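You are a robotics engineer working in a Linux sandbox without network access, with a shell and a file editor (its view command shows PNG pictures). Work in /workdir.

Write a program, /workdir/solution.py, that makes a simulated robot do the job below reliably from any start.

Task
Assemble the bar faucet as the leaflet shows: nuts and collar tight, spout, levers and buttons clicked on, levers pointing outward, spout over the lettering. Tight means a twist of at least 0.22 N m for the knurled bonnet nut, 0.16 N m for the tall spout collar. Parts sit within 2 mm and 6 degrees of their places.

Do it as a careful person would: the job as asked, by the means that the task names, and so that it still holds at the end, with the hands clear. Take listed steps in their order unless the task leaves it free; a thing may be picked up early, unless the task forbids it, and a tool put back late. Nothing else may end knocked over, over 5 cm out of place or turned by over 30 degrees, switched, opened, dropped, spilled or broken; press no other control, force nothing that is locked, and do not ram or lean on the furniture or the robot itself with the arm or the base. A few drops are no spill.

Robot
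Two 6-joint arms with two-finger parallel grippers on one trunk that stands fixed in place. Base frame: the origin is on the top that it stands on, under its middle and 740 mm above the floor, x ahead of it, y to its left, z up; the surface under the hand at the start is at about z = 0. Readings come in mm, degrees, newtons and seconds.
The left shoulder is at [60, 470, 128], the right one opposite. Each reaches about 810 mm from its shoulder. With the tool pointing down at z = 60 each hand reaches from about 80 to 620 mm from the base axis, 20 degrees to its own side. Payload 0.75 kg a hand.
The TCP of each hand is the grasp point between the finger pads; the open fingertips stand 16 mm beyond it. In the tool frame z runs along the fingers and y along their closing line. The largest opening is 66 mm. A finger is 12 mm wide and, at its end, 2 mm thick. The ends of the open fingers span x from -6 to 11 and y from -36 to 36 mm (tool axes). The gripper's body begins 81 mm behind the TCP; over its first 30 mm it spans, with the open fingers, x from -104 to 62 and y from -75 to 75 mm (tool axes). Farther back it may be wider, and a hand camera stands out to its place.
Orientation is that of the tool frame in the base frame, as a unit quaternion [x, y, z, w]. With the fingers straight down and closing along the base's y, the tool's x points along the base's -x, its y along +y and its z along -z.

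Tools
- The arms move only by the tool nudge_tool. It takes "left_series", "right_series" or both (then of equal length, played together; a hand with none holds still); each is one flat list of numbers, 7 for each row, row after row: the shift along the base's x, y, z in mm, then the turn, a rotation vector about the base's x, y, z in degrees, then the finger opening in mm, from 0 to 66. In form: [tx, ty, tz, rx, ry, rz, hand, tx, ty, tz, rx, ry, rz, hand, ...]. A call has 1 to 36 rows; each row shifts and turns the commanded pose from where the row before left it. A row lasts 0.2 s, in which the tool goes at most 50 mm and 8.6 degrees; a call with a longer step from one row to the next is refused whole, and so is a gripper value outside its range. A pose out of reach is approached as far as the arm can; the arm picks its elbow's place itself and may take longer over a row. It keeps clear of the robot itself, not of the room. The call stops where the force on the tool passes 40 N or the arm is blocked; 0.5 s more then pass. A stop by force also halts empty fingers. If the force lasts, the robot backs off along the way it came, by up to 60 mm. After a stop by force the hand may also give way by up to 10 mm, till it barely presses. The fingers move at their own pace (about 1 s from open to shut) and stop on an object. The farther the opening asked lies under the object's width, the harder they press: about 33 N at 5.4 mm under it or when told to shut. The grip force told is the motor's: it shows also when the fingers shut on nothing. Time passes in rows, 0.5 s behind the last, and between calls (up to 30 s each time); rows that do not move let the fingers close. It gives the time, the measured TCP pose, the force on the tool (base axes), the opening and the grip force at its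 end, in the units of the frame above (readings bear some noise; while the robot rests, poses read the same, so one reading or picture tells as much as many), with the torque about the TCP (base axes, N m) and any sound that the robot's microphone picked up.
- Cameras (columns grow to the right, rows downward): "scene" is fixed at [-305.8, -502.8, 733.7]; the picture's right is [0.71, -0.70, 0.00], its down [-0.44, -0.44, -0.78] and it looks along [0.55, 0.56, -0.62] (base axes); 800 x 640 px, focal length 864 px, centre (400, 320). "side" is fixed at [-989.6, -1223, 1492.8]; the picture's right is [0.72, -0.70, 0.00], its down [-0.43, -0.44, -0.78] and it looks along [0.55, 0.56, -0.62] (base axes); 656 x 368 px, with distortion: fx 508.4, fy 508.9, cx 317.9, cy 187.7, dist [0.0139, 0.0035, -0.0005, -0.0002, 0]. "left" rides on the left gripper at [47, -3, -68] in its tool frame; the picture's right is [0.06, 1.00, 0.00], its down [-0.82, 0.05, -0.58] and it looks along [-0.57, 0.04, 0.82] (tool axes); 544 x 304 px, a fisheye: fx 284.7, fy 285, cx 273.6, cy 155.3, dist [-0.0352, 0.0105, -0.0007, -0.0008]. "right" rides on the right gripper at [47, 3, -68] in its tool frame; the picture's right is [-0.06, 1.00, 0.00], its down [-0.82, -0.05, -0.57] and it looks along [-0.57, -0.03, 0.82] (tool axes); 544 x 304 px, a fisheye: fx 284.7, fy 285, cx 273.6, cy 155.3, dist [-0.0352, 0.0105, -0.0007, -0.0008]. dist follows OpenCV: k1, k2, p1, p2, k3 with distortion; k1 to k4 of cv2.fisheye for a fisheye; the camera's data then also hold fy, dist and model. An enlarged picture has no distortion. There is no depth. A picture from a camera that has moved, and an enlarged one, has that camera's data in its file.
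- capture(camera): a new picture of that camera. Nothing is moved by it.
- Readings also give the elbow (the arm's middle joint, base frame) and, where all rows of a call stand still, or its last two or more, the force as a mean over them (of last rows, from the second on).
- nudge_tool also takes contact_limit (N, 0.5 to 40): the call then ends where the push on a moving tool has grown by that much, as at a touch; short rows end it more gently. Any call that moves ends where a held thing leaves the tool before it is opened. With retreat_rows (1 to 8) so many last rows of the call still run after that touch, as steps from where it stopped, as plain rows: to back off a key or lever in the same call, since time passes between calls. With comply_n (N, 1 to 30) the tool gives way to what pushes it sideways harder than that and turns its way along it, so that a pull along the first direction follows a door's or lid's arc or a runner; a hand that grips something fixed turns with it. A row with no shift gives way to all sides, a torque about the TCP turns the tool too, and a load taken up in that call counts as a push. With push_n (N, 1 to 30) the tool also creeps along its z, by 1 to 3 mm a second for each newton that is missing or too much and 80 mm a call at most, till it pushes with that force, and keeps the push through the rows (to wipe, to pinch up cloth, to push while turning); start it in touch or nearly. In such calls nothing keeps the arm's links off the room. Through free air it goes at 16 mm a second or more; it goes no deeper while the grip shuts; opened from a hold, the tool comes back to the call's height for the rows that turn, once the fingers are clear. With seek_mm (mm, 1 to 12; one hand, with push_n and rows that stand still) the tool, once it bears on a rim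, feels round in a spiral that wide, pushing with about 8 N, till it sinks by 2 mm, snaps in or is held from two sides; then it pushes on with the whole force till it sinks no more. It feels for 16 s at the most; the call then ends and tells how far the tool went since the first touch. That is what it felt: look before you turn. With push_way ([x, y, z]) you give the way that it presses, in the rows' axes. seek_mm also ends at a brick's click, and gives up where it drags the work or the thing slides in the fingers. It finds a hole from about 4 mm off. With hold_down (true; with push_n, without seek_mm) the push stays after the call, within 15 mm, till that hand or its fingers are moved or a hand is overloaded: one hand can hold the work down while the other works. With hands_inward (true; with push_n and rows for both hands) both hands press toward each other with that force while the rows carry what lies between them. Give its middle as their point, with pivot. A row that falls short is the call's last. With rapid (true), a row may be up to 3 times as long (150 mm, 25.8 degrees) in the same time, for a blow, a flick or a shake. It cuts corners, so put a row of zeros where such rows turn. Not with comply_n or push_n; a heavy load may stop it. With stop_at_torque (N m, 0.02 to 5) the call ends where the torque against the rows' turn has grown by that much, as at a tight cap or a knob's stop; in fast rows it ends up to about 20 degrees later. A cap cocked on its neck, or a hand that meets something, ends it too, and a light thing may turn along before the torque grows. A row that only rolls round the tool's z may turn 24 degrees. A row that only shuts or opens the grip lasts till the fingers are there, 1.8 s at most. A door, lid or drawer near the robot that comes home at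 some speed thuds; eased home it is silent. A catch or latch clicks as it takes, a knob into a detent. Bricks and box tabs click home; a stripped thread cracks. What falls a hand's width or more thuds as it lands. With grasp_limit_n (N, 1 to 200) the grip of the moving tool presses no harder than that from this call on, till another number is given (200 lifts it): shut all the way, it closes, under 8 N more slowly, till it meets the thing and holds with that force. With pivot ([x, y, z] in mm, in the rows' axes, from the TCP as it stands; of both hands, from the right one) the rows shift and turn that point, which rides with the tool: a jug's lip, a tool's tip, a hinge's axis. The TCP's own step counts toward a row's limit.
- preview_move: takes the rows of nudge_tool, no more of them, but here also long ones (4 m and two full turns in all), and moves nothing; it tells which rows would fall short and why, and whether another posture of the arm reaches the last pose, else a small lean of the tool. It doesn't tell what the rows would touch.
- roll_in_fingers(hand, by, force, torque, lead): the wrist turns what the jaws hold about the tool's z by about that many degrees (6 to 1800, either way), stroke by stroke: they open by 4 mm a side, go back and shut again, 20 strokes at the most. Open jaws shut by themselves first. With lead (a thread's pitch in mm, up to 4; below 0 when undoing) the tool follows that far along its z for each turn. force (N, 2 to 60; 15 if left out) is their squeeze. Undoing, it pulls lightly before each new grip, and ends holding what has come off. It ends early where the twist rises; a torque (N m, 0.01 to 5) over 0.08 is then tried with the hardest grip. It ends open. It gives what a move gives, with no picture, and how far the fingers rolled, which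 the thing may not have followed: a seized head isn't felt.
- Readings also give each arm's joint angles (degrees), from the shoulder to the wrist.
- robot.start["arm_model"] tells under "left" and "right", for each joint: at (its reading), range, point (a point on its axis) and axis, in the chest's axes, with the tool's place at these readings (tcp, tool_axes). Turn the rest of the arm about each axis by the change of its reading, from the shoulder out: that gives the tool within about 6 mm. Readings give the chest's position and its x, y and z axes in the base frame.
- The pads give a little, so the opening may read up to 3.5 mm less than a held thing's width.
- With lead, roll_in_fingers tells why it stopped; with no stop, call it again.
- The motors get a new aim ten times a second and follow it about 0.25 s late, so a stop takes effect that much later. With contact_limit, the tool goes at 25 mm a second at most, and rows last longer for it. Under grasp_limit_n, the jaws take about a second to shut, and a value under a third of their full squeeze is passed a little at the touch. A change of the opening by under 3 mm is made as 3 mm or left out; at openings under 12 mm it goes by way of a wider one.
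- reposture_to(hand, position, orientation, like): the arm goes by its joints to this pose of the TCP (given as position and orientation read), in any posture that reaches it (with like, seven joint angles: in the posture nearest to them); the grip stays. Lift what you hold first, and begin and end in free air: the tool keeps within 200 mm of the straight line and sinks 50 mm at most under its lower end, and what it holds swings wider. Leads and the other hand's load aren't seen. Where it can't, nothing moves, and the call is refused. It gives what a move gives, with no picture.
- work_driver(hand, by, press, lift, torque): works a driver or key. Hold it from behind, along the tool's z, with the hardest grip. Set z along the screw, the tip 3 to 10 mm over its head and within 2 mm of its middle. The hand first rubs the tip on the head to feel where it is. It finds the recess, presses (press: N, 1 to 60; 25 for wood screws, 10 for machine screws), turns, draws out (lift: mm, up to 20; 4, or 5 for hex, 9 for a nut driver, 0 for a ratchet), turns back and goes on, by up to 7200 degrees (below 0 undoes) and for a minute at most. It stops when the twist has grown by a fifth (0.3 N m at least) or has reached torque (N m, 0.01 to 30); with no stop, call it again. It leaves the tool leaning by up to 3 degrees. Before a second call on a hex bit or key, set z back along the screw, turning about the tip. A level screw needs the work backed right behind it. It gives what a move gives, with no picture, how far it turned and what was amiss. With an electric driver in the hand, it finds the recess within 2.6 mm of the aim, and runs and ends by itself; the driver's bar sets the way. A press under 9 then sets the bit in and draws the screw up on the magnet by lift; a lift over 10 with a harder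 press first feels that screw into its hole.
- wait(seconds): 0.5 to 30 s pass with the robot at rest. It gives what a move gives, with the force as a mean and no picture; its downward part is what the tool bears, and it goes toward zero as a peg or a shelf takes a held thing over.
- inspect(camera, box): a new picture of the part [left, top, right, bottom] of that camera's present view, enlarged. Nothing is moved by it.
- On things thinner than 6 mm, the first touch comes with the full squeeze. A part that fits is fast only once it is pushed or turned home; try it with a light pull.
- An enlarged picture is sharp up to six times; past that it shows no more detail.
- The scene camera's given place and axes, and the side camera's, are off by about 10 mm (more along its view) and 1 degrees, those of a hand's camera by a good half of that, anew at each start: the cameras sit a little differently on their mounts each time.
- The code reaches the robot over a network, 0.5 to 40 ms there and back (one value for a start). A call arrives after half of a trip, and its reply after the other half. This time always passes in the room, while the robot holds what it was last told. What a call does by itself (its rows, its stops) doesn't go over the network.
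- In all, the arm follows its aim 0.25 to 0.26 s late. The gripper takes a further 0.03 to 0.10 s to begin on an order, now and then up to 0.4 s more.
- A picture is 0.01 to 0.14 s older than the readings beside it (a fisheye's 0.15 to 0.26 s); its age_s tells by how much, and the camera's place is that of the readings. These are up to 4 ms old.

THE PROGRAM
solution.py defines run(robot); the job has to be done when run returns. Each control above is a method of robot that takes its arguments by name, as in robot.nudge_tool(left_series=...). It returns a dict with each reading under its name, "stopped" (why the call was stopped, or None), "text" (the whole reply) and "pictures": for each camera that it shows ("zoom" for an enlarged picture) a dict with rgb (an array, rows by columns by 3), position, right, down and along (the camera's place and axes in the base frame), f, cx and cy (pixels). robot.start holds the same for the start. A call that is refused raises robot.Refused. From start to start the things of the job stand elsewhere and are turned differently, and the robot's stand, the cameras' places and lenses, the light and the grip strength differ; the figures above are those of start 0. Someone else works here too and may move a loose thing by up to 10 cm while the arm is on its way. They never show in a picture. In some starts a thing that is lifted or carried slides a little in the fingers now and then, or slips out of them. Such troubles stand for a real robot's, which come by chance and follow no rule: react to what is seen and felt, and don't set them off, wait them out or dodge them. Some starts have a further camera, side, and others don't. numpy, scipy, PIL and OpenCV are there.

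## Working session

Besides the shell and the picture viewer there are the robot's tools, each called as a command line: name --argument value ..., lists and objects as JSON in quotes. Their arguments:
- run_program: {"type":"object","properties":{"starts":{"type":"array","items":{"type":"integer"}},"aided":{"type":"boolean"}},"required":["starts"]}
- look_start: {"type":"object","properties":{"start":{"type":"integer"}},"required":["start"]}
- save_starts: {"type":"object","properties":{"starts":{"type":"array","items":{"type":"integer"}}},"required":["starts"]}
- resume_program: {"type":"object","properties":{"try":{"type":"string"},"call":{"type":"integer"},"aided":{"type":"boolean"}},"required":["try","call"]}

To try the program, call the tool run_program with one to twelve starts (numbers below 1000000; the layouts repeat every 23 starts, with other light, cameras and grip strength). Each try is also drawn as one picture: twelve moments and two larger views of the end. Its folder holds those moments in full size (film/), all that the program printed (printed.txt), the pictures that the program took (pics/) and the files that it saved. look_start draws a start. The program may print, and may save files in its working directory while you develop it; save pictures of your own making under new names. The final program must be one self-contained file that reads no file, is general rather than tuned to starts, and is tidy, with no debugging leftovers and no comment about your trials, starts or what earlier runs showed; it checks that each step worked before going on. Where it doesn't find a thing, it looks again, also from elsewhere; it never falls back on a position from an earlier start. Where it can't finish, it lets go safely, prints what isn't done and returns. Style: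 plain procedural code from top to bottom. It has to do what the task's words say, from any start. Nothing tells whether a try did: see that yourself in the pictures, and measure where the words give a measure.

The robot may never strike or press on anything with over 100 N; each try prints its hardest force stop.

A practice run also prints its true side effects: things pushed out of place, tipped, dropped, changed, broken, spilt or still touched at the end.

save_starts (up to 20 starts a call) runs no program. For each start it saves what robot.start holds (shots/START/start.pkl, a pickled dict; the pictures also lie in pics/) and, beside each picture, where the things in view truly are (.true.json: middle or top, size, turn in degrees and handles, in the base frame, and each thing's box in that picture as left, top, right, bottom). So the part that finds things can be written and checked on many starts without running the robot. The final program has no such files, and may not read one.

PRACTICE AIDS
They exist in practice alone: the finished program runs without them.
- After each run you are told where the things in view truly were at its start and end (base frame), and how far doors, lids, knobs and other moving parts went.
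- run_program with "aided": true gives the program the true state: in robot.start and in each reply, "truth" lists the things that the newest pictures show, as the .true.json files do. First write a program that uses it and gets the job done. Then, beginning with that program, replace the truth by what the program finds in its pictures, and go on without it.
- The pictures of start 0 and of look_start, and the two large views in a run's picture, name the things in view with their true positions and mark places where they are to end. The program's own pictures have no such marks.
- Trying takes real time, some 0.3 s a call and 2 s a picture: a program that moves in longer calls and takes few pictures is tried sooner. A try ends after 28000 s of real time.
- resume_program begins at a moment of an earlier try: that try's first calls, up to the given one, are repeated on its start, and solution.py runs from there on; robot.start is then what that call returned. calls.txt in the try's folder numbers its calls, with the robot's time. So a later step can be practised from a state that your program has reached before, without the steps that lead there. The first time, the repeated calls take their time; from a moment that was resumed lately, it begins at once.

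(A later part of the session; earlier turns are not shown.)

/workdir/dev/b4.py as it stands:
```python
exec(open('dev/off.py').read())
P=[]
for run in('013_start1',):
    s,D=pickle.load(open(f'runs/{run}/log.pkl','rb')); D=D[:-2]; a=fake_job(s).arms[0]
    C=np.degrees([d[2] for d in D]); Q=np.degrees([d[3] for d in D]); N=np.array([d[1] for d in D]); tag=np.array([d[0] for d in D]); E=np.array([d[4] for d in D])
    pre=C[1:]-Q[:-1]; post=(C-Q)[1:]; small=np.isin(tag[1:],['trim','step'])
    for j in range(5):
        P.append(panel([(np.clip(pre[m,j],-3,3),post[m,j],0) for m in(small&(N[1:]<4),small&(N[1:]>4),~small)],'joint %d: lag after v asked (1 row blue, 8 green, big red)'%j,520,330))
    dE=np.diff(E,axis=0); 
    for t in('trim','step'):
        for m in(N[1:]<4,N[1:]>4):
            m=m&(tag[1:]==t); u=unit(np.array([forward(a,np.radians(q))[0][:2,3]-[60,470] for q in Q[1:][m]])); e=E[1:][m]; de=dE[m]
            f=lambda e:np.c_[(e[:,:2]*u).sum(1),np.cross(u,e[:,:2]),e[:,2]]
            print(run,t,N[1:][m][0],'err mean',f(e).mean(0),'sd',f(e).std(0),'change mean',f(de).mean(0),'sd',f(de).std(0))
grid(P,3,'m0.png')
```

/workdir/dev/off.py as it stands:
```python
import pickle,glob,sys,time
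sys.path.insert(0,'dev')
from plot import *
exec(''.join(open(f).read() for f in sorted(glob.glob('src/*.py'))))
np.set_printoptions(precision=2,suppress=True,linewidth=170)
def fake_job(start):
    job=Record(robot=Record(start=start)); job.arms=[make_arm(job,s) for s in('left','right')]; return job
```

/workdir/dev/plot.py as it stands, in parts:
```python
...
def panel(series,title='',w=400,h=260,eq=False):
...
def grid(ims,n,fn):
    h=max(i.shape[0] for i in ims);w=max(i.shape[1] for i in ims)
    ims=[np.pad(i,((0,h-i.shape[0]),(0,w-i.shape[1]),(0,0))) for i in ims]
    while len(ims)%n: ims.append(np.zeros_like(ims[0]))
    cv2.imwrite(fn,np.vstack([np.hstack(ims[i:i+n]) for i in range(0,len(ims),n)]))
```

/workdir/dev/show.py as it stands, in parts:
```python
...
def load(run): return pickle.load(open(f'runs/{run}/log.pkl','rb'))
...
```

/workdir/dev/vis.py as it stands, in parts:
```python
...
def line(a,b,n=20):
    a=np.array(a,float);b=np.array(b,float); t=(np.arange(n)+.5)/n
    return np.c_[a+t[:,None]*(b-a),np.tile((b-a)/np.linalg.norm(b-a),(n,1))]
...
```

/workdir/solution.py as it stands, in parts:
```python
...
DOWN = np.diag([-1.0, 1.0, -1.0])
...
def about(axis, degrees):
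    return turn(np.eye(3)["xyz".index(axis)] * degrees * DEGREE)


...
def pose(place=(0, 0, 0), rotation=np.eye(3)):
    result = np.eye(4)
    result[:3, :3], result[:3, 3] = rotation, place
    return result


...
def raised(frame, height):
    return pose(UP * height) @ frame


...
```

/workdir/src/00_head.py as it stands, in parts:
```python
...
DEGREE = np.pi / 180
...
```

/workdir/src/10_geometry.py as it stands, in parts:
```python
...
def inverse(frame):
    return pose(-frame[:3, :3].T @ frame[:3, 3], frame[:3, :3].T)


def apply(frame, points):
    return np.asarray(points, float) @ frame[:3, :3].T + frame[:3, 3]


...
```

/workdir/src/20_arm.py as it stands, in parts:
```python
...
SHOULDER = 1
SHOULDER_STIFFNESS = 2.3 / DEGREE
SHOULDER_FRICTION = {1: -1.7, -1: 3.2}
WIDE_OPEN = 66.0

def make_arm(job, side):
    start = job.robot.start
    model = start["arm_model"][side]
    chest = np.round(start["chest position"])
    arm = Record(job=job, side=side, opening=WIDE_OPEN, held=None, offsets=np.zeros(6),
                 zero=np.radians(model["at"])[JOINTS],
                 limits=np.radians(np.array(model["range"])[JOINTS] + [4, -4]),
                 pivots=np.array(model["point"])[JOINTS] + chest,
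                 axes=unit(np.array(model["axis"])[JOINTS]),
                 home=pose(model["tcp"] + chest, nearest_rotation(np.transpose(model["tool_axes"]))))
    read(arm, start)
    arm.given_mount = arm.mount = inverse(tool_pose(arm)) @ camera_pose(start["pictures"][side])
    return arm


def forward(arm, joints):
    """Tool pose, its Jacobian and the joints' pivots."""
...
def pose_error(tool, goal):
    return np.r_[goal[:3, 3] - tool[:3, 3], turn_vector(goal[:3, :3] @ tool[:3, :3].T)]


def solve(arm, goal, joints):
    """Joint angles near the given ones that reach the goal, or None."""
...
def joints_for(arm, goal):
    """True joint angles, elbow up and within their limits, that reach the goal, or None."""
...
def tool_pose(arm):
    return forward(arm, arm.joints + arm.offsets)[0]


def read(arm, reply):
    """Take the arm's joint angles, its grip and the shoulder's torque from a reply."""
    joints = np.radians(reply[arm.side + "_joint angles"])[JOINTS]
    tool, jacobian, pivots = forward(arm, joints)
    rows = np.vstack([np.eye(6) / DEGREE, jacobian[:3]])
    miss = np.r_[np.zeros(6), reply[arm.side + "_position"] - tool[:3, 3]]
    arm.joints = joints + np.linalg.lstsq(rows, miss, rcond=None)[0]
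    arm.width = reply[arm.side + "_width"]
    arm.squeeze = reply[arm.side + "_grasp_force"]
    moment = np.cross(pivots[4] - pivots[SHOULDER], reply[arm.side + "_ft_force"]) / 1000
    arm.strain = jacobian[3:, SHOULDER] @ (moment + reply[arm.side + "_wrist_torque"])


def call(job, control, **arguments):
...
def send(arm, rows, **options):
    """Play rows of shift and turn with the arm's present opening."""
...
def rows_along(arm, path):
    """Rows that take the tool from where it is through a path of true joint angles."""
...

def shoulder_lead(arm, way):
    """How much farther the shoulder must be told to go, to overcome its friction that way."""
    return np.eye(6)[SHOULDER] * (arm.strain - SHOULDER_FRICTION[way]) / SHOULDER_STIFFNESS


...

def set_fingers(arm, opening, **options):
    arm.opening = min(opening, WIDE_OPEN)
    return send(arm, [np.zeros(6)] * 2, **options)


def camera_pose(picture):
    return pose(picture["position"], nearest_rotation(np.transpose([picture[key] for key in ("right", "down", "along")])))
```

```bash
cd /workdir; python3 dev/b4.py 2>&1 | grep -v -i -e warn -e lambda
```

```text
013_start1 trim 1 err mean [ 2.95  0.12 16.84] sd [1.65 1.92 8.54] change mean [ 0.21 -0.04  0.92] sd [0.82 1.   1.02]
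013_start1 trim 8 err mean [ 3.16  0.22 17.78] sd [1.96 1.38 7.26] change mean [ 0.28 -0.02  1.  ] sd [0.9  0.88 1.19]
013_start1 step 1 err mean [ 2.48  0.01 14.36] sd [1.1  1.89 7.87] change mean [-0.17  0.02 -0.97] sd [0.8  0.22 1.26]
013_start1 step 8 err mean [ 2.75  0.29 15.88] sd [1.23 1.25 6.98] change mean [-0.12  0.03 -0.72] sd [0.74 0.29 1.37]
```

View /workdir/m0.png

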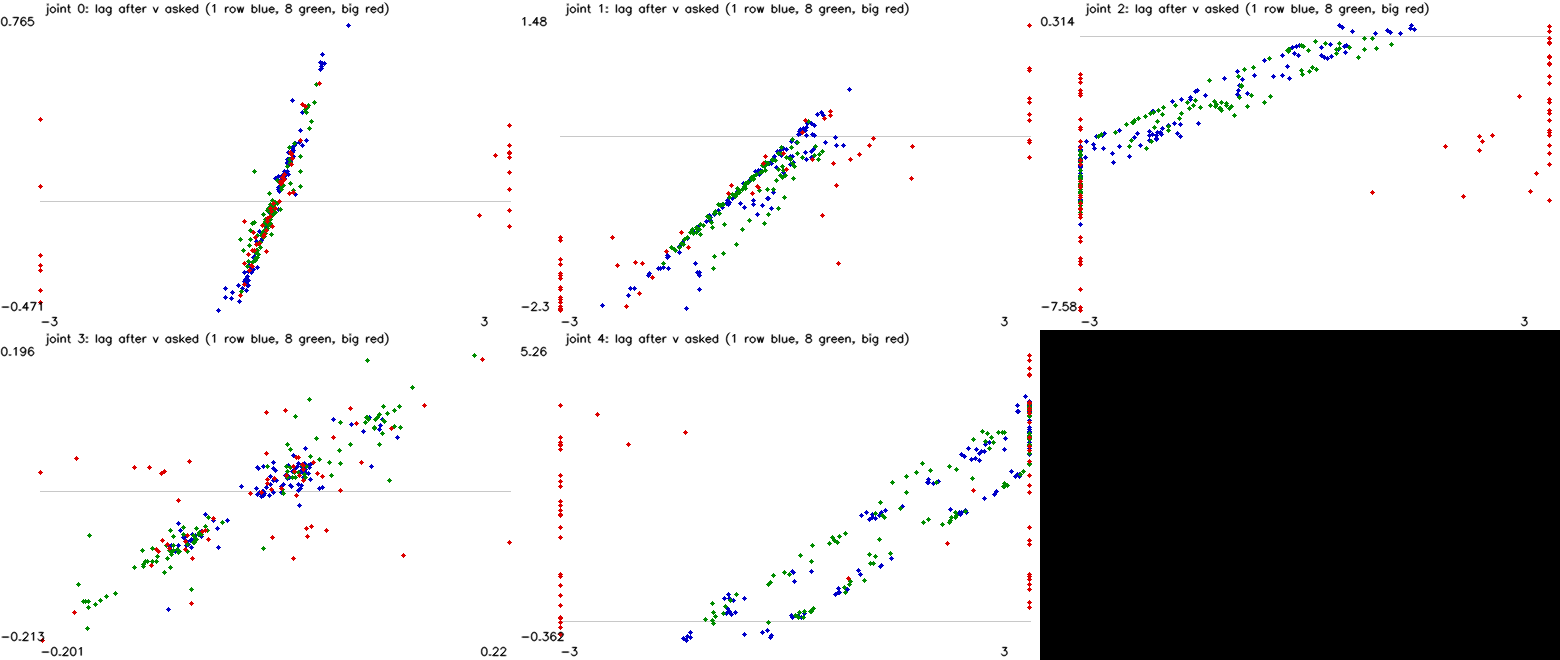

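```bash
cd /workdir; python3 -c "
exec(open('dev/off.py').read())
np.set_printoptions(precision=1)
s,D=pickle.load(open(f'runs/013_start1/log.pkl','rb')); a=fake_job(s).arms[0]
n=np.arange(len(D)); ez=np.array([d[4][2] for d in D]); r=np.array([np.hypot(*(forward(a,d[3])[0][:2,3]-[60,470])) for d in D]); st=np.array([d[5] for d in D])
est=ez-st/2.3*DEGREE*r
p=panel([(n,ez),(n,est),(n[::13],est[::13],0)],'z error blue, minus strain part green, transits red',1500,260)
ims=[]
for k in range(12):
    S=pickle.load(open(f'shots/{k}/start.pkl','rb')); P=S['pictures']['scene']; im=P['rgb'][...,::-1].copy(); T=inverse(camera_pose(P))
    for y,c in((560,(0,255,0)),(600,(0,255,255)),(640,(0,0,255))):
        u=apply(T,[[100,y,0],[700,y,0]]); u=(u[:,:2]/u[:,2:]*P['f']+[P['cx'],P['cy']]).astype(int); cv2.line(im,tuple(map(int,u[0])),tuple(map(int,u[1])),c,1)
    ims.append(cv2.resize((255*(im/255.)**.7).astype(np.uint8),None,fx=.5,fy=.5,interpolation=cv2.INTER_AREA))
grid(ims,4,'m1.png'); cv2.imwrite('m0.png',p)
"
```

```text
(no output)
```

View /workdir/m0.png

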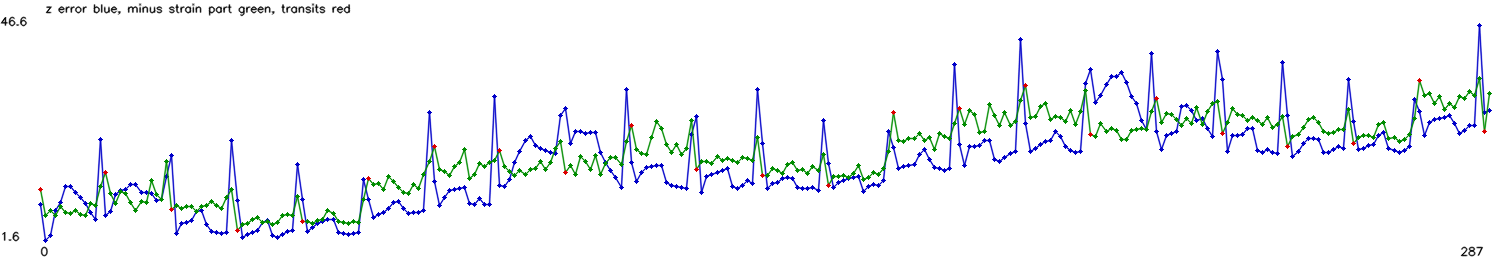

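View /workdir/m1.png

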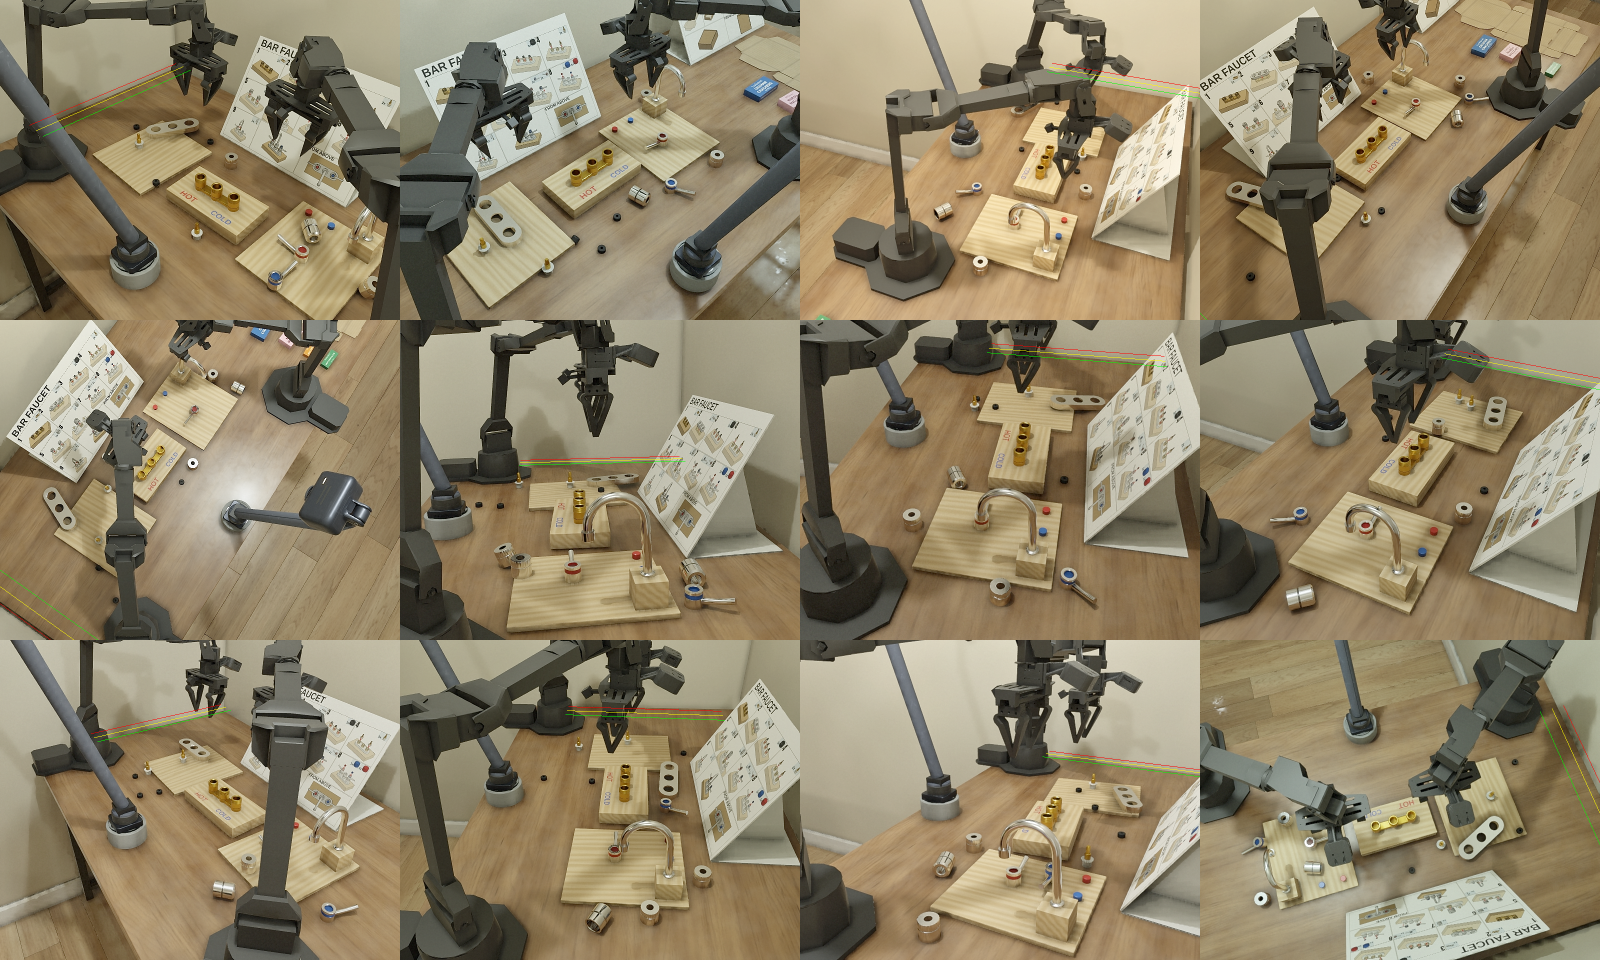

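```bash
cd /workdir
python3 - <<'EOF'
s=open('src/20_arm.py').read()
s=s.replace('''SHOULDER_STIFFNESS = 2.3 / DEGREE
SHOULDER_FRICTION = {1: -1.7, -1: 3.2}
''','''SHOULDER_STIFFNESS = 2.3 / DEGREE
FRICTION = np.radians([0.13, 1.05, 0.35, 0.1, 0.1, 0.1])
''')
s=s.replace("offsets=np.zeros(6),","offsets=np.zeros(6), lag=np.zeros(6),")
s=s.replace('''    arm.strain = jacobian[3:, SHOULDER] @ (moment + reply[arm.side + "_wrist_torque"])
''','''    arm.strain = jacobian[3:, SHOULDER] @ (moment + reply[arm.side + "_wrist_torque"])
    arm.lag[SHOULDER] = (0.8 - arm.strain) / SHOULDER_STIFFNESS
''')
i=s.index('def shoulder_lead'); j=s.index('def set_fingers')
s=s[:i]+'''def follow(arm, path, rest=1, **options):
    """Run through a path of true joint angles, telling each joint to go on by what its friction swallows."""
    start = arm.joints + arm.offsets
    lead, last, told = np.zeros(6), start, []
    for joints in path:
        wanted = np.sign(joints - last) * FRICTION - arm.lag
        wanted[SHOULDER] *= abs(wanted[SHOULDER]) > 0.5 * DEGREE
        lead, last = np.where(abs(joints - last) > 0.02 * DEGREE, wanted, lead), joints
        told.append(joints + lead)
    reply = send(arm, rows_along(arm, told) + [np.zeros(6)] * rest, **options)
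    lag = np.clip(arm.lag + told[-1] - arm.joints - arm.offsets, -FRICTION, FRICTION)
    arm.lag = np.where(np.arange(6) == SHOULDER, arm.lag, lag)
    return reply


def move(arm, goal, speed=36.0, **options):
    """Take the tool along a straight line to the goal, at up to so many millimetres a row."""
    start, end = arm.joints + arm.offsets, joints_for(arm, goal)
    here = tool_pose(arm)[:3, 3]
    count = int(1.4 * max(np.linalg.norm(goal[:3, 3] - here) / speed, abs(end - start).max() / (8 * DEGREE))) + 1
    path = []
    for share in (1 - np.cos(np.arange(1, count + 1) * np.pi / count)) / 2:
        blend = start + share * (end - start)
        joints = solve(arm, pose(here + share * (goal[:3, 3] - here), forward(arm, blend)[0][:3, :3]), blend)
        path.append(np.clip(blend if joints is None else joints, *(arm.limits.T + arm.offsets)))
    return follow(arm, path, **options)


def miss(arm, goal, tip):
    """How far a point of the tool is from where it is to be."""
    return apply(goal, tip) - apply(tool_pose(arm), tip)


def inch(arm, goal, tip, **options):
    """One short, exact step for a point of the tool; the sticky shoulder is spared where a slight lean will do."""
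    joints = arm.joints + arm.offsets
    tool, jacobian, _ = forward(arm, joints)
    jacobian[:3] += np.cross(jacobian[3:].T, tool[:3, :3] @ tip).T
    error = pose_error(tool @ pose(tip), goal @ pose(tip))
    step = np.linalg.solve(jacobian, error)
    sliding = step[SHOULDER] > 0 and arm.lag[SHOULDER] > 0.7 * DEGREE
    if not sliding and abs(step[SHOULDER]) < 1.2 * DEGREE:
        jacobian[:, SHOULDER] = 0
        weights = np.diag([1, 1, 1, 10, 10, 10.0])
        step = np.linalg.lstsq(weights @ jacobian, weights @ error, rcond=None)[0]
    count = int(np.linalg.norm(error[:3]) / 5) + 1
    return follow(arm, [joints + step * (row + 1) / count for row in range(count)], **options)


def lower(arm, goal, tip, tolerance=1.0):
    """Sink to the goal in ever shorter steps, correcting sideways at each."""
    for _ in range(10):
        error = miss(arm, goal, tip)
        drop = max(-error[2], 0)
        if drop < 1.2 and np.hypot(*error[:2]) < tolerance:
            return True
        left = 0.4 * drop - 1 if drop > 5 else 0
        if inch(arm, raised(goal, left - max(error[2], 0)), tip)["stopped"]:
            break
    return False


'''+s[j:]
open('src/20_arm.py','w').write(s)
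EOF
cat > dev/t1.py <<'EOF'
import pickle
def run(robot):
    job=Record(robot=robot); job.arms=[make_arm(job,s) for s in('left','right')]; L,R=job.arms; D=[]
    global call
    c0=call; cur={}
    def call(job,control,**k):
        r=c0(job,control,**k); a=cur['a']
        odd=[l for l in r['text'].split('\n') if not any(l.startswith(w) for w in('left_','right_','time_s','chest','left joints','right joints','stops so'))]
        if odd: print(cur['tag'],cur['g'][:3,3],odd)
        D.append((cur['tag'],a.side,pose_error(tool_pose(a)@pose((0,0,20)),cur['g']@pose((0,0,20))),a.strain,a.joints.copy(),r['time_s'])); return r
    rng=np.random.default_rng(1); tip=np.array([0,0,20.])
    def go(a,g,tag,f=move,**k): cur.update(a=a,g=g,tag=tag); f(a,g,**k)
    go(R,pose((230,-200,260),DOWN),'park')
    for a,sg in((L,1),(R,-1)):
        for x,y,z in((290,50,120),(310,10,110),(280,10,120),(400,200,80),(170,160,80),(280,330,80),(330,30,110),(250,50,120),(420,60,80),(270,0,120),(300,200,70),(300,60,110)):
            yaw=rng.uniform(-40,40)-sg*30; g=pose((x,y*sg,z),about('z',yaw)@DOWN)
            if sg<0 and y>300: continue
            go(a,raised(g,70),'transit'); go(a,raised(g,35),'down'); go(a,raised(g,6),'hover',lower,tip=tip,tolerance=.8)
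            go(a,g,'in',inch,tip=tip); go(a,raised(g,70),'lift')
        go(a,pose((260,260*sg,260),DOWN),'park')
    pickle.dump(D,open('log.pkl','wb'))
EOF
cat src/00* src/10* src/20* dev/t1.py > solution.py
```

```text
(no output)
```

run_program --starts '[1]'

```text
start 1: the program ran to its end; ended at 260 s after 192 calls; force stops 0; side effects: none; picture: runs/014_start1/film.png
truly, at the start (base frame, mm): brass tap body middle [330.0, -1.0, 36.0], turned -88.0 degrees; chrome deck cover middle [370.0, 246.0, 18.0], turned 180.0 degrees; seat seal middle [206.0, 30.0, 5.0], turned 147.0 degrees; seat seal middle [163.0, 113.0, 5.0], turned -106.0 degrees; seat seal middle [219.0, 141.0, 10.0], turned 35.0 degrees; valve cartridge middle [320.0, 307.0, 33.0], turned -88.0 degrees; valve cartridge middle [197.0, 231.0, 23.0], turned 9.0 degrees; knurled bonnet nut middle [172.0, -284.0, 16.0], turned 8.0 degrees; knurled bonnet nut middle [479.0, -336.0, 16.0], turned 156.0 degrees; tall spout collar middle [211.0, -47.0, 18.0], turned 13.0 degrees; red banded lever middle [310.0, -202.0, 24.0], turned -90.0 degrees; blue banded lever middle [163.0, -136.0, 14.0], turned -160.0 degrees; index button middle [430.0, -165.0, 16.0], turned -90.0 degrees; index button middle [430.0, -225.0, 16.0], turned -90.0 degrees; gooseneck spout middle [375.0, -310.0, 100.0], turned -90.0 degrees; valve parts board middle [332.0, 263.0, 5.0], turned -88.0 degrees
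truly, at the end (base frame, mm): brass tap body middle [330.0, -1.0, 36.0], turned -88.0 degrees; chrome deck cover middle [370.0, 246.0, 18.0], turned 180.0 degrees; seat seal middle [206.0, 30.0, 5.0], turned 147.0 degrees; seat seal middle [163.0, 113.0, 5.0], turned -106.0 degrees; seat seal middle [219.0, 141.0, 10.0], turned 35.0 degrees; valve cartridge middle [320.0, 307.0, 33.0], turned -88.0 degrees; valve cartridge middle [197.0, 231.0, 23.0], turned 9.0 degrees; knurled bonnet nut middle [172.0, -284.0, 16.0], turned 8.0 degrees; knurled bonnet nut middle [479.0, -336.0, 16.0], turned 156.0 degrees; tall spout collar middle [211.0, -47.0, 18.0], turned 13.0 degrees; red banded lever middle [310.0, -202.0, 24.0], turned -90.0 degrees; blue banded lever middle [163.0, -136.0, 14.0], turned -160.0 degrees; index button middle [430.0, -165.0, 16.0], turned -90.0 degrees; index button middle [430.0, -225.0, 16.0], turned -90.0 degrees; gooseneck spout middle [375.0, -310.0, 100.0], turned -90.0 degrees; spout parts board middle [335.0, -240.0, 27.0], turned -90.0 degrees
```

```bash
cd /workdir; python3 -c "
import pickle,numpy as np
np.set_printoptions(precision=1,suppress=True,linewidth=170)
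D=pickle.load(open('runs/014_start1/log.pkl','rb'))
for t,s,e,st,q,tm in D[:100]: print(t[0],e[:3],end='\n' if t=='lift' else ' ')
import collections; print(collections.Counter(d[0] for d in D))
E=np.array([d[2] for d in D if d[0]=='in']); print(np.hypot(E[:,0],E[:,1]),E[:,2],np.degrees(np.linalg.norm(E[:,3:],axis=1)))
"
```

```text
p [-0.2  0.5 -5.8] t [-0.7 -1.1  2.4] d [ 2.1  0.  -0.7] h [  2.   -0.6 -11.3] h [ 0.8 -1.  -1.2] h [-0.3 -0.7  1. ] i [-0.3  0.1 -0. ] l [-0.  -0.1  4.5]
t [-0.6 -0.2 -2.4] d [ 1.5  1.9 -4.6] h [  0.5  -1.3 -13.4] h [ 1.4 -1.9 -6.3] h [ 0.1 -0.8  3. ] i [ 1.1 -2.5  1.5] l [0.4 0.8 2.5]
t [-0.   0.7 -1.5] d [ 0.4 -1.2 -0.2] h [  1.3  -2.  -11.7] h [ 0.9 -2.2 -0.1] h [ 1.7 -2.2  3.8] h [ 0.  -1.2  3.5] h [-0.7  0.9  3.1] h [-0.6  0.6  3.7] h [ 0.4 -0.6  3.6] i [ 1.5 -2.1  1.6] l [-0.5  1.3  0.2]
t [-0.   2.  -5.7] d [ 0.5 -2.2 -0.5] h [ 2.6 -2.7 -7.3] h [ 1.6 -1.8 -0.2] h [-0.9  0.3  0.1] h [-0.6  0.5  0.3] i [ 2.8 -0.7  0.8] l [ 0.7 -0.1  0.9]
t [-0.4 -1.4 -8.4] d [ 0.8 -2.   1.4] h [ 0.8 -2.2 -8.1] h [ 1.1 -2.5 -0.1] h [-0.3  0.2  0. ] i [ 0.1 -1.6  1.2] l [ 0.6 -2.7  0.4]
t [ 1.8  1.2 -3.1] d [ 0.8 -0.7  0.2] h [  0.6  -0.1 -10.6] h [ 0.4 -0.2 -2.7] h [0.3 0.1 0.8] i [ 0.6 -0.2  0.6] l [ 0.3 -1.4 -0.3]
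t [-1.5 -0.1 13.7] d [ 2.2  1.9 -1.4] h [  0.7  -1.8 -11.9] h [ 0.7 -1.7 -3.7] h [ 0.5 -1.1  1. ] h [ 0.6 -0.5  2.7] i [ 1.8 -2.3  5.1] l [-0.   0.4  7.6]
t [-1.6 -0.4 -3.6] d [ 1.9 -1.6  1.3] h [ 1.7 -2.2 -6.7] h [-0.1 -2.4  1.2] h [-0. -1.  2.] h [-0.4 -0.2  4.1] i [ 0.7 -1.7  2.8] l [ 1.1 -0.5  2.4]
t [ 1.9 -1.2  6.8] d [ 0.1 -0.3 -1.9] h [  1.4  -2.9 -10.5] h [ 1.5 -2.5  1.9] h [ 2.  -2.5  8.4] h [ 0.5 -0.1  8.7] i [-0.9  2.1 -2. ] l [-2.   2.1 -2.7]
t [-2.9  1.4 -5.9] d [ 1.6 -0.4 -4.7] h [  2.6  -2.8 -11. ] h [ 2.2 -2.2  0.5] h [ 0.5 -4.2  6.8] h [-0.6 -0.5  7.2] i [-1.8  3.2 -3.6] l [-1.3  3.2 -3.9]
t [ -0.    1.7 -10. ] d [ 0.5 -1.7  2.8] h [ 0.7 -1.2 -9.2] h [ 0.4 -1.  -2.7] h [ 0.4 -1.3  1.5] h [0.6 0.5 2.6] i [ 0.4 -0.3  0.7] l [-0.2 -1.1  0.3]
t [-0.9  1.4  6.9] d [-0.6 -0.  -1.2] h [  0.1  -1.3 -10.4] h [ 0.7 -1.1 -1.5] h [ 1.4 -2.   3.4] h [ 0.8 -0.7  3.2] h [ 0.6 -0.7  3. ] h [ 1.6 -1.8  6.6] h [-1. -0.  7.] h [-1.6  0.   6.6] h [ 0.2 -0.1  6.8] i [-0.   0.2 -1.1] Counter({'hover': 97, 'transit': 23, 'down': 23, 'in': 23, 'lift': 23, 'park': 3})
[0.3 2.7 2.6 2.9 1.6 0.6 2.9 1.9 2.3 3.7 0.5 0.2 2.1 2.1 1.8 2.  1.4 2.6 2.8 2.3 2.4 1.8 0.8] [-0.   1.5  1.6  0.8  1.2  0.6  5.1  2.8 -2.  -3.6  0.7 -1.1  2.   2.7  3.6  1.8  1.2  1.1  1.4  3.3  1.4  2.   0.4] [0.1 0.7 0.4 0.7 0.1 0.1 0.4 0.3 0.2 0.4 0.5 0.6 0.3 0.9 1.  0.4 0.2 0.6 0.6 0.5 0.7 0.2 0.3]
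```

```bash
cd /workdir; cat > dev/b5.py <<'EOF'
exec(open('dev/off.py').read())
s,D=pickle.load(open('runs/013_start1/log.pkl','rb')); D=D[:-2]; a=fake_job(s).arms[0]
Q=np.degrees([d[3] for d in D]); G=[forward(a,d[2])[0] for d in D]; tag=[d[0] for d in D]
dC=np.array([np.degrees(solve(a,pose(G[i+1][:3,3]-G[i][:3,3])@forward(a,D[i][3])[0],D[i][3])-D[i][3]) if tag[i+1] in('trim','step','down','lift') else np.degrees(D[i+1][2]-D[i][2]) for i in range(len(D)-1)])
dQ=np.diff(Q,axis=0); small=np.isin(tag[1:],['trim','step'])
for j in range(6):
    res=[]
    for f in (0,.05,.1,.15,.2,.3,.4,.6,.9,1.2):
        for dec in (1,.9,.8,.6):
            for book in(0,1):
                lag=0;e=[]
                for c,q in zip(dC[:,j],dQ[:,j]):
                    new=np.clip(lag+c,-f,f)*dec; e.append(q-(lag+c-new)); lag=np.clip(lag+c-q,-f,f) if book else new
                res.append((np.sqrt(np.mean(np.array(e)[small]**2)).round(3),f,dec,book))
    print(j,'none',res[0][0],[tuple(map(float,r)) for r in sorted(res)[:4]])
    e=(dQ-dC)[:,j]; print('   mean by tag',{t:(e[np.array(tag[1:])==t].mean().round(2).item(),dC[np.array(tag[1:])==t,j].mean().round(2).item()) for t in('down','trim','step','lift')},'lag1',np.corrcoef(e[1:][small[1:]&small[:-1]],e[:-1][small[1:]&small[:-1]])[0,1].round(2))
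EOF
python3 dev/b5.py
```

```text
0 none 0.097 [(0.041, 0.2, 0.8, 0.0), (0.042, 0.2, 0.9, 0.0), (0.043, 0.3, 0.8, 0.0), (0.045, 0.3, 0.6, 0.0)]
   mean by tag {'down': (-0.0, -0.0), 'trim': (-0.0, -0.01), 'step': (0.0, -0.0), 'lift': (-0.01, 0.0)} lag1 -0.15
1 none 0.194 [(0.065, 1.2, 1.0, 0.0), (0.069, 0.9, 1.0, 0.0), (0.077, 0.9, 0.9, 0.0), (0.078, 0.6, 0.9, 0.0)]
   mean by tag {'down': (-0.87, 1.5), 'trim': (0.08, -0.04), 'step': (-0.1, 0.35), 'lift': (1.54, -3.14)} lag1 0.25
2 none 0.241 [(0.124, 0.4, 0.9, 0.0), (0.125, 0.4, 0.8, 0.0), (0.126, 0.4, 1.0, 0.0), (0.126, 0.6, 0.8, 0.0)]
   mean by tag {'down': (-0.22, 5.98), 'trim': (0.07, 0.07), 'step': (-0.01, 0.73), 'lift': (0.9, -9.79)} lag1 -0.23
3 none 0.023 [(0.023, 0.0, 0.6, 0.0), (0.023, 0.0, 0.6, 1.0), (0.023, 0.0, 0.8, 0.0), (0.023, 0.0, 0.8, 1.0)]
   mean by tag {'down': (0.0, 0.0), 'trim': (0.0, 0.0), 'step': (0.0, 0.0), 'lift': (0.0, -0.0)} lag1 -0.22
4 none 0.123 [(0.092, 0.2, 0.8, 0.0), (0.092, 0.3, 0.6, 0.0), (0.092, 0.3, 0.8, 0.0), (0.093, 0.2, 0.9, 0.0)]
   mean by tag {'down': (0.18, -7.48), 'trim': (-0.03, -0.03), 'step': (-0.01, -1.08), 'lift': (-0.46, 12.93)} lag1 -0.24
5 none 0.106 [(0.049, 0.2, 0.9, 0.0), (0.049, 0.3, 0.8, 0.0), (0.05, 0.2, 0.8, 0.0), (0.052, 0.2, 1.0, 0.0)]
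   mean by tag {'down': (0.0, -0.0), 'trim': (-0.0, -0.01), 'step': (0.0, -0.0), 'lift': (-0.01, 0.01)} lag1 -0.16
```

```bash
cd /workdir; python3 - <<'EOF'
s=open('src/20_arm.py').read()
s=s.replace("FRICTION = np.radians([0.13, 1.05, 0.35, 0.1, 0.1, 0.1])","FRICTION = np.radians([0.14, 1.1, 0.33, 0.0, 0.17, 0.15])")
s=s.replace('''    arm.lag[SHOULDER] = (0.8 - arm.strain) / SHOULDER_STIFFNESS
''','')
i=s.index('def follow'); j=s.index('def move')
s=s[:i]+'''def follow(arm, path, rest=1, **options):
    """Run through a path of true joint angles, adding what each joint's friction swallows where it turns back."""
    felt = (0.8 - arm.strain) / SHOULDER_STIFFNESS
    if abs(felt - arm.lag[SHOULDER]) > 0.7 * DEGREE:
        arm.lag[SHOULDER] = felt
    lag, last, told = arm.lag, arm.joints + arm.offsets, []
    for joints in path:
        lag, last = np.where(abs(joints - last) > 0.02 * DEGREE, np.sign(joints - last) * FRICTION, lag), joints
        told.append(joints + lag - arm.lag)
    arm.lag = lag
    return send(arm, rows_along(arm, told) + [np.zeros(6)] * rest, **options)


'''+s[j:]
open('src/20_arm.py','w').write(s)
EOF
cat src/00* src/10* src/20* dev/t1.py > solution.py
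```

```text
(no output)
```

run_program --starts '[1]'

```text
start 1: the program ran to its end; ended at 247 s after 180 calls; force stops 0; side effects: none; picture: runs/015_start1/film.png
truly, at the start (base frame, mm): brass tap body middle [330.0, -1.0, 36.0], turned -88.0 degrees; chrome deck cover middle [370.0, 246.0, 18.0], turned 180.0 degrees; seat seal middle [206.0, 30.0, 5.0], turned 147.0 degrees; seat seal middle [163.0, 113.0, 5.0], turned -106.0 degrees; seat seal middle [219.0, 141.0, 10.0], turned 35.0 degrees; valve cartridge middle [320.0, 307.0, 33.0], turned -88.0 degrees; valve cartridge middle [197.0, 231.0, 23.0], turned 9.0 degrees; knurled bonnet nut middle [172.0, -284.0, 16.0], turned 8.0 degrees; knurled bonnet nut middle [479.0, -336.0, 16.0], turned 156.0 degrees; tall spout collar middle [211.0, -47.0, 18.0], turned 13.0 degrees; red banded lever middle [310.0, -202.0, 24.0], turned -90.0 degrees; blue banded lever middle [163.0, -136.0, 14.0], turned -160.0 degrees; index button middle [430.0, -165.0, 16.0], turned -90.0 degrees; index button middle [430.0, -225.0, 16.0], turned -90.0 degrees; gooseneck spout middle [375.0, -310.0, 100.0], turned -90.0 degrees; valve parts board middle [332.0, 263.0, 5.0], turned -88.0 degrees
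truly, at the end (base frame, mm): brass tap body middle [330.0, -1.0, 36.0], turned -88.0 degrees; chrome deck cover middle [370.0, 246.0, 18.0], turned 180.0 degrees; seat seal middle [206.0, 30.0, 5.0], turned 147.0 degrees; seat seal middle [163.0, 113.0, 5.0], turned -106.0 degrees; seat seal middle [219.0, 141.0, 10.0], turned 35.0 degrees; valve cartridge middle [320.0, 307.0, 33.0], turned -88.0 degrees; valve cartridge middle [197.0, 231.0, 23.0], turned 9.0 degrees; knurled bonnet nut middle [172.0, -284.0, 16.0], turned 8.0 degrees; knurled bonnet nut middle [479.0, -336.0, 16.0], turned 156.0 degrees; tall spout collar middle [211.0, -47.0, 18.0], turned 13.0 degrees; red banded lever middle [310.0, -202.0, 24.0], turned -90.0 degrees; blue banded lever middle [163.0, -136.0, 14.0], turned -160.0 degrees; index button middle [430.0, -165.0, 16.0], turned -90.0 degrees; index button middle [430.0, -225.0, 16.0], turned -90.0 degrees; gooseneck spout middle [375.0, -310.0, 100.0], turned -90.0 degrees; spout parts board middle [335.0, -240.0, 27.0], turned -90.0 degrees
```

```bash
cd /workdir; cat > dev/b6.py <<'EOF'
import pickle,sys,numpy as np
np.set_printoptions(precision=1,suppress=True,linewidth=170)
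D=pickle.load(open(f'runs/{sys.argv[1]}/log.pkl','rb'))
for t,s,e,st,q,tm in D[:int(sys.argv[2])]: print(t[0],e[:3],end='\n' if t=='lift' else ' ')
import collections; print(collections.Counter(d[0] for d in D))
E=np.array([d[2] for d in D if d[0]=='in']); print(np.hypot(E[:,0],E[:,1]),E[:,2],np.degrees(np.linalg.norm(E[:,3:],axis=1)),sep='\n')
EOF
python3 dev/b6.py 015_start1 80
```

```text
p [-0.2  0.1 -3.5] t [-0.6 -0.7  6.5] d [ 1.6  0.7 -1.4] h [  0.8  -1.2 -13.6] h [-0.3 -0.6 -3.5] h [-0.5 -0.4 -0.3] i [ 0.9 -1.3  2.6] l [-0.2  0.7  3.3]
t [-0.7  0.2 -1.9] d [ 0.4  0.6 -1.3] h [ -0.1  -1.4 -10.4] h [ 0.3 -0.7 -3.9] h [ 0.1  0.7 -1.3] h [ 0.7 -0.5  2.5] h [ 0.7 -0.6  2.4] h [-0.   0.2  2.4] i [-0.6  0.4 -1.4] l [-1.5  1.1  1.6]
t [1.7 0.9 0.1] d [ 0.9 -1.4 -0.1] h [ -0.   -1.1 -12.6] h [ 0.8 -0.1 -2.7] h [-0.7  0.3 -2.7] h [-0.4 -0.8  0.8] h [ 0.4 -0.3  1.9] i [ 0.   0.3 -2.1] l [-1.   1.3  4.5]
t [-0.6  1.2 -5.6] d [ 2.1 -2.4  2.7] h [-0.1 -0.6 -9.8] h [-0.1 -0.6 -2.2] h [ 0.3  0.8 -0.8] h [ 1.6 -0.   1.6] h [-0.8 -0.2  1.6] h [-0.9  0.2  1.6] h [ 0.1 -0.2  1.5] i [0.4 0.2 0.1] l [-0.  -0.6 -1.4]
t [ 0.4 -0.7 -8.3] d [ 0.2 -1.3  2.7] h [ 0.7 -0.4 -9.8] h [-0.4 -0.2 -3.2] h [-0.3  0.2  0.5] i [-0.3 -0.   0.2] l [ 0.4 -0.8 -2.1]
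t [ 2.9  0.5 -5.3] d [0.4 0.  4.2] h [ 0.7 -0.4 -8.7] h [-0.5  0.1 -4. ] h [ 0.1 -0.7  0.7] i [-0.1  0.1 -0.4] l [ 2.2 -0.4 -2.2]
t [-3.5  0.6 17.6] d [-0.  -0.1 -0.3] h [  0.7  -1.1 -11.2] h [ 0.2 -1.  -4. ] h [-0.6  0.4 -0.7] i [ 0.9 -0.3 -0.6] l [-0.1  1.3  3.2]
t [-1.9  1.6 -3.3] d [ 1.1 -3.2  0.7] h [  1.   -0.6 -11. ] h [ 0.2  0.1 -2.7] h [-0.3 -0.4  0.7] i [ 0.4  0.1 -0.9] l [ 1.2 -0.7 -0.5]
t [ 0.5 -1.3  6.5] d [-1.  -0.7  0.8] h [  1.3  -0.8 -12.2] h [ 1.2 -0.6 -2.9] h [ 0.3  0.7 -2.9] h [-0.6 -0.   1.8] i [ 0.9 -1.9  0.8] l [-1.   0.8  0.8]
t [-0.7 -0.3 -1.9] d [ 1.4 -1.6  0.8] h [  0.6  -0.4 -12.3] h [ 0.7 -0.8 -5.2] h [-0.6  0.3 -0.6] i [-0.3 -0.7  1.4] Counter({'hover': 85, 'transit': 23, 'down': 23, 'in': 23, 'lift': 23, 'park': 3})
[1.6 0.7 0.3 0.4 0.3 0.2 1.  0.4 2.1 0.8 0.  0.7 0.4 0.1 1.3 0.2 0.6 0.2 1.  0.6 0.6 0.4 1.1]
[ 2.6 -1.4 -2.1  0.1  0.2 -0.4 -0.6 -0.9  0.8  1.4 -0.3 -0.3  1.1 -1.3 -2.5 -0.6 -2.  -1.5  0.6 -0.3 -3.  -0.5 -0.7]
[0.1 1.1 1.1 0.2 0.2 0.3 0.8 0.3 0.3 1.2 0.2 0.2 0.4 0.7 1.3 0.3 0.1 1.2 0.4 0.4 1.4 0.3 0.2]
```

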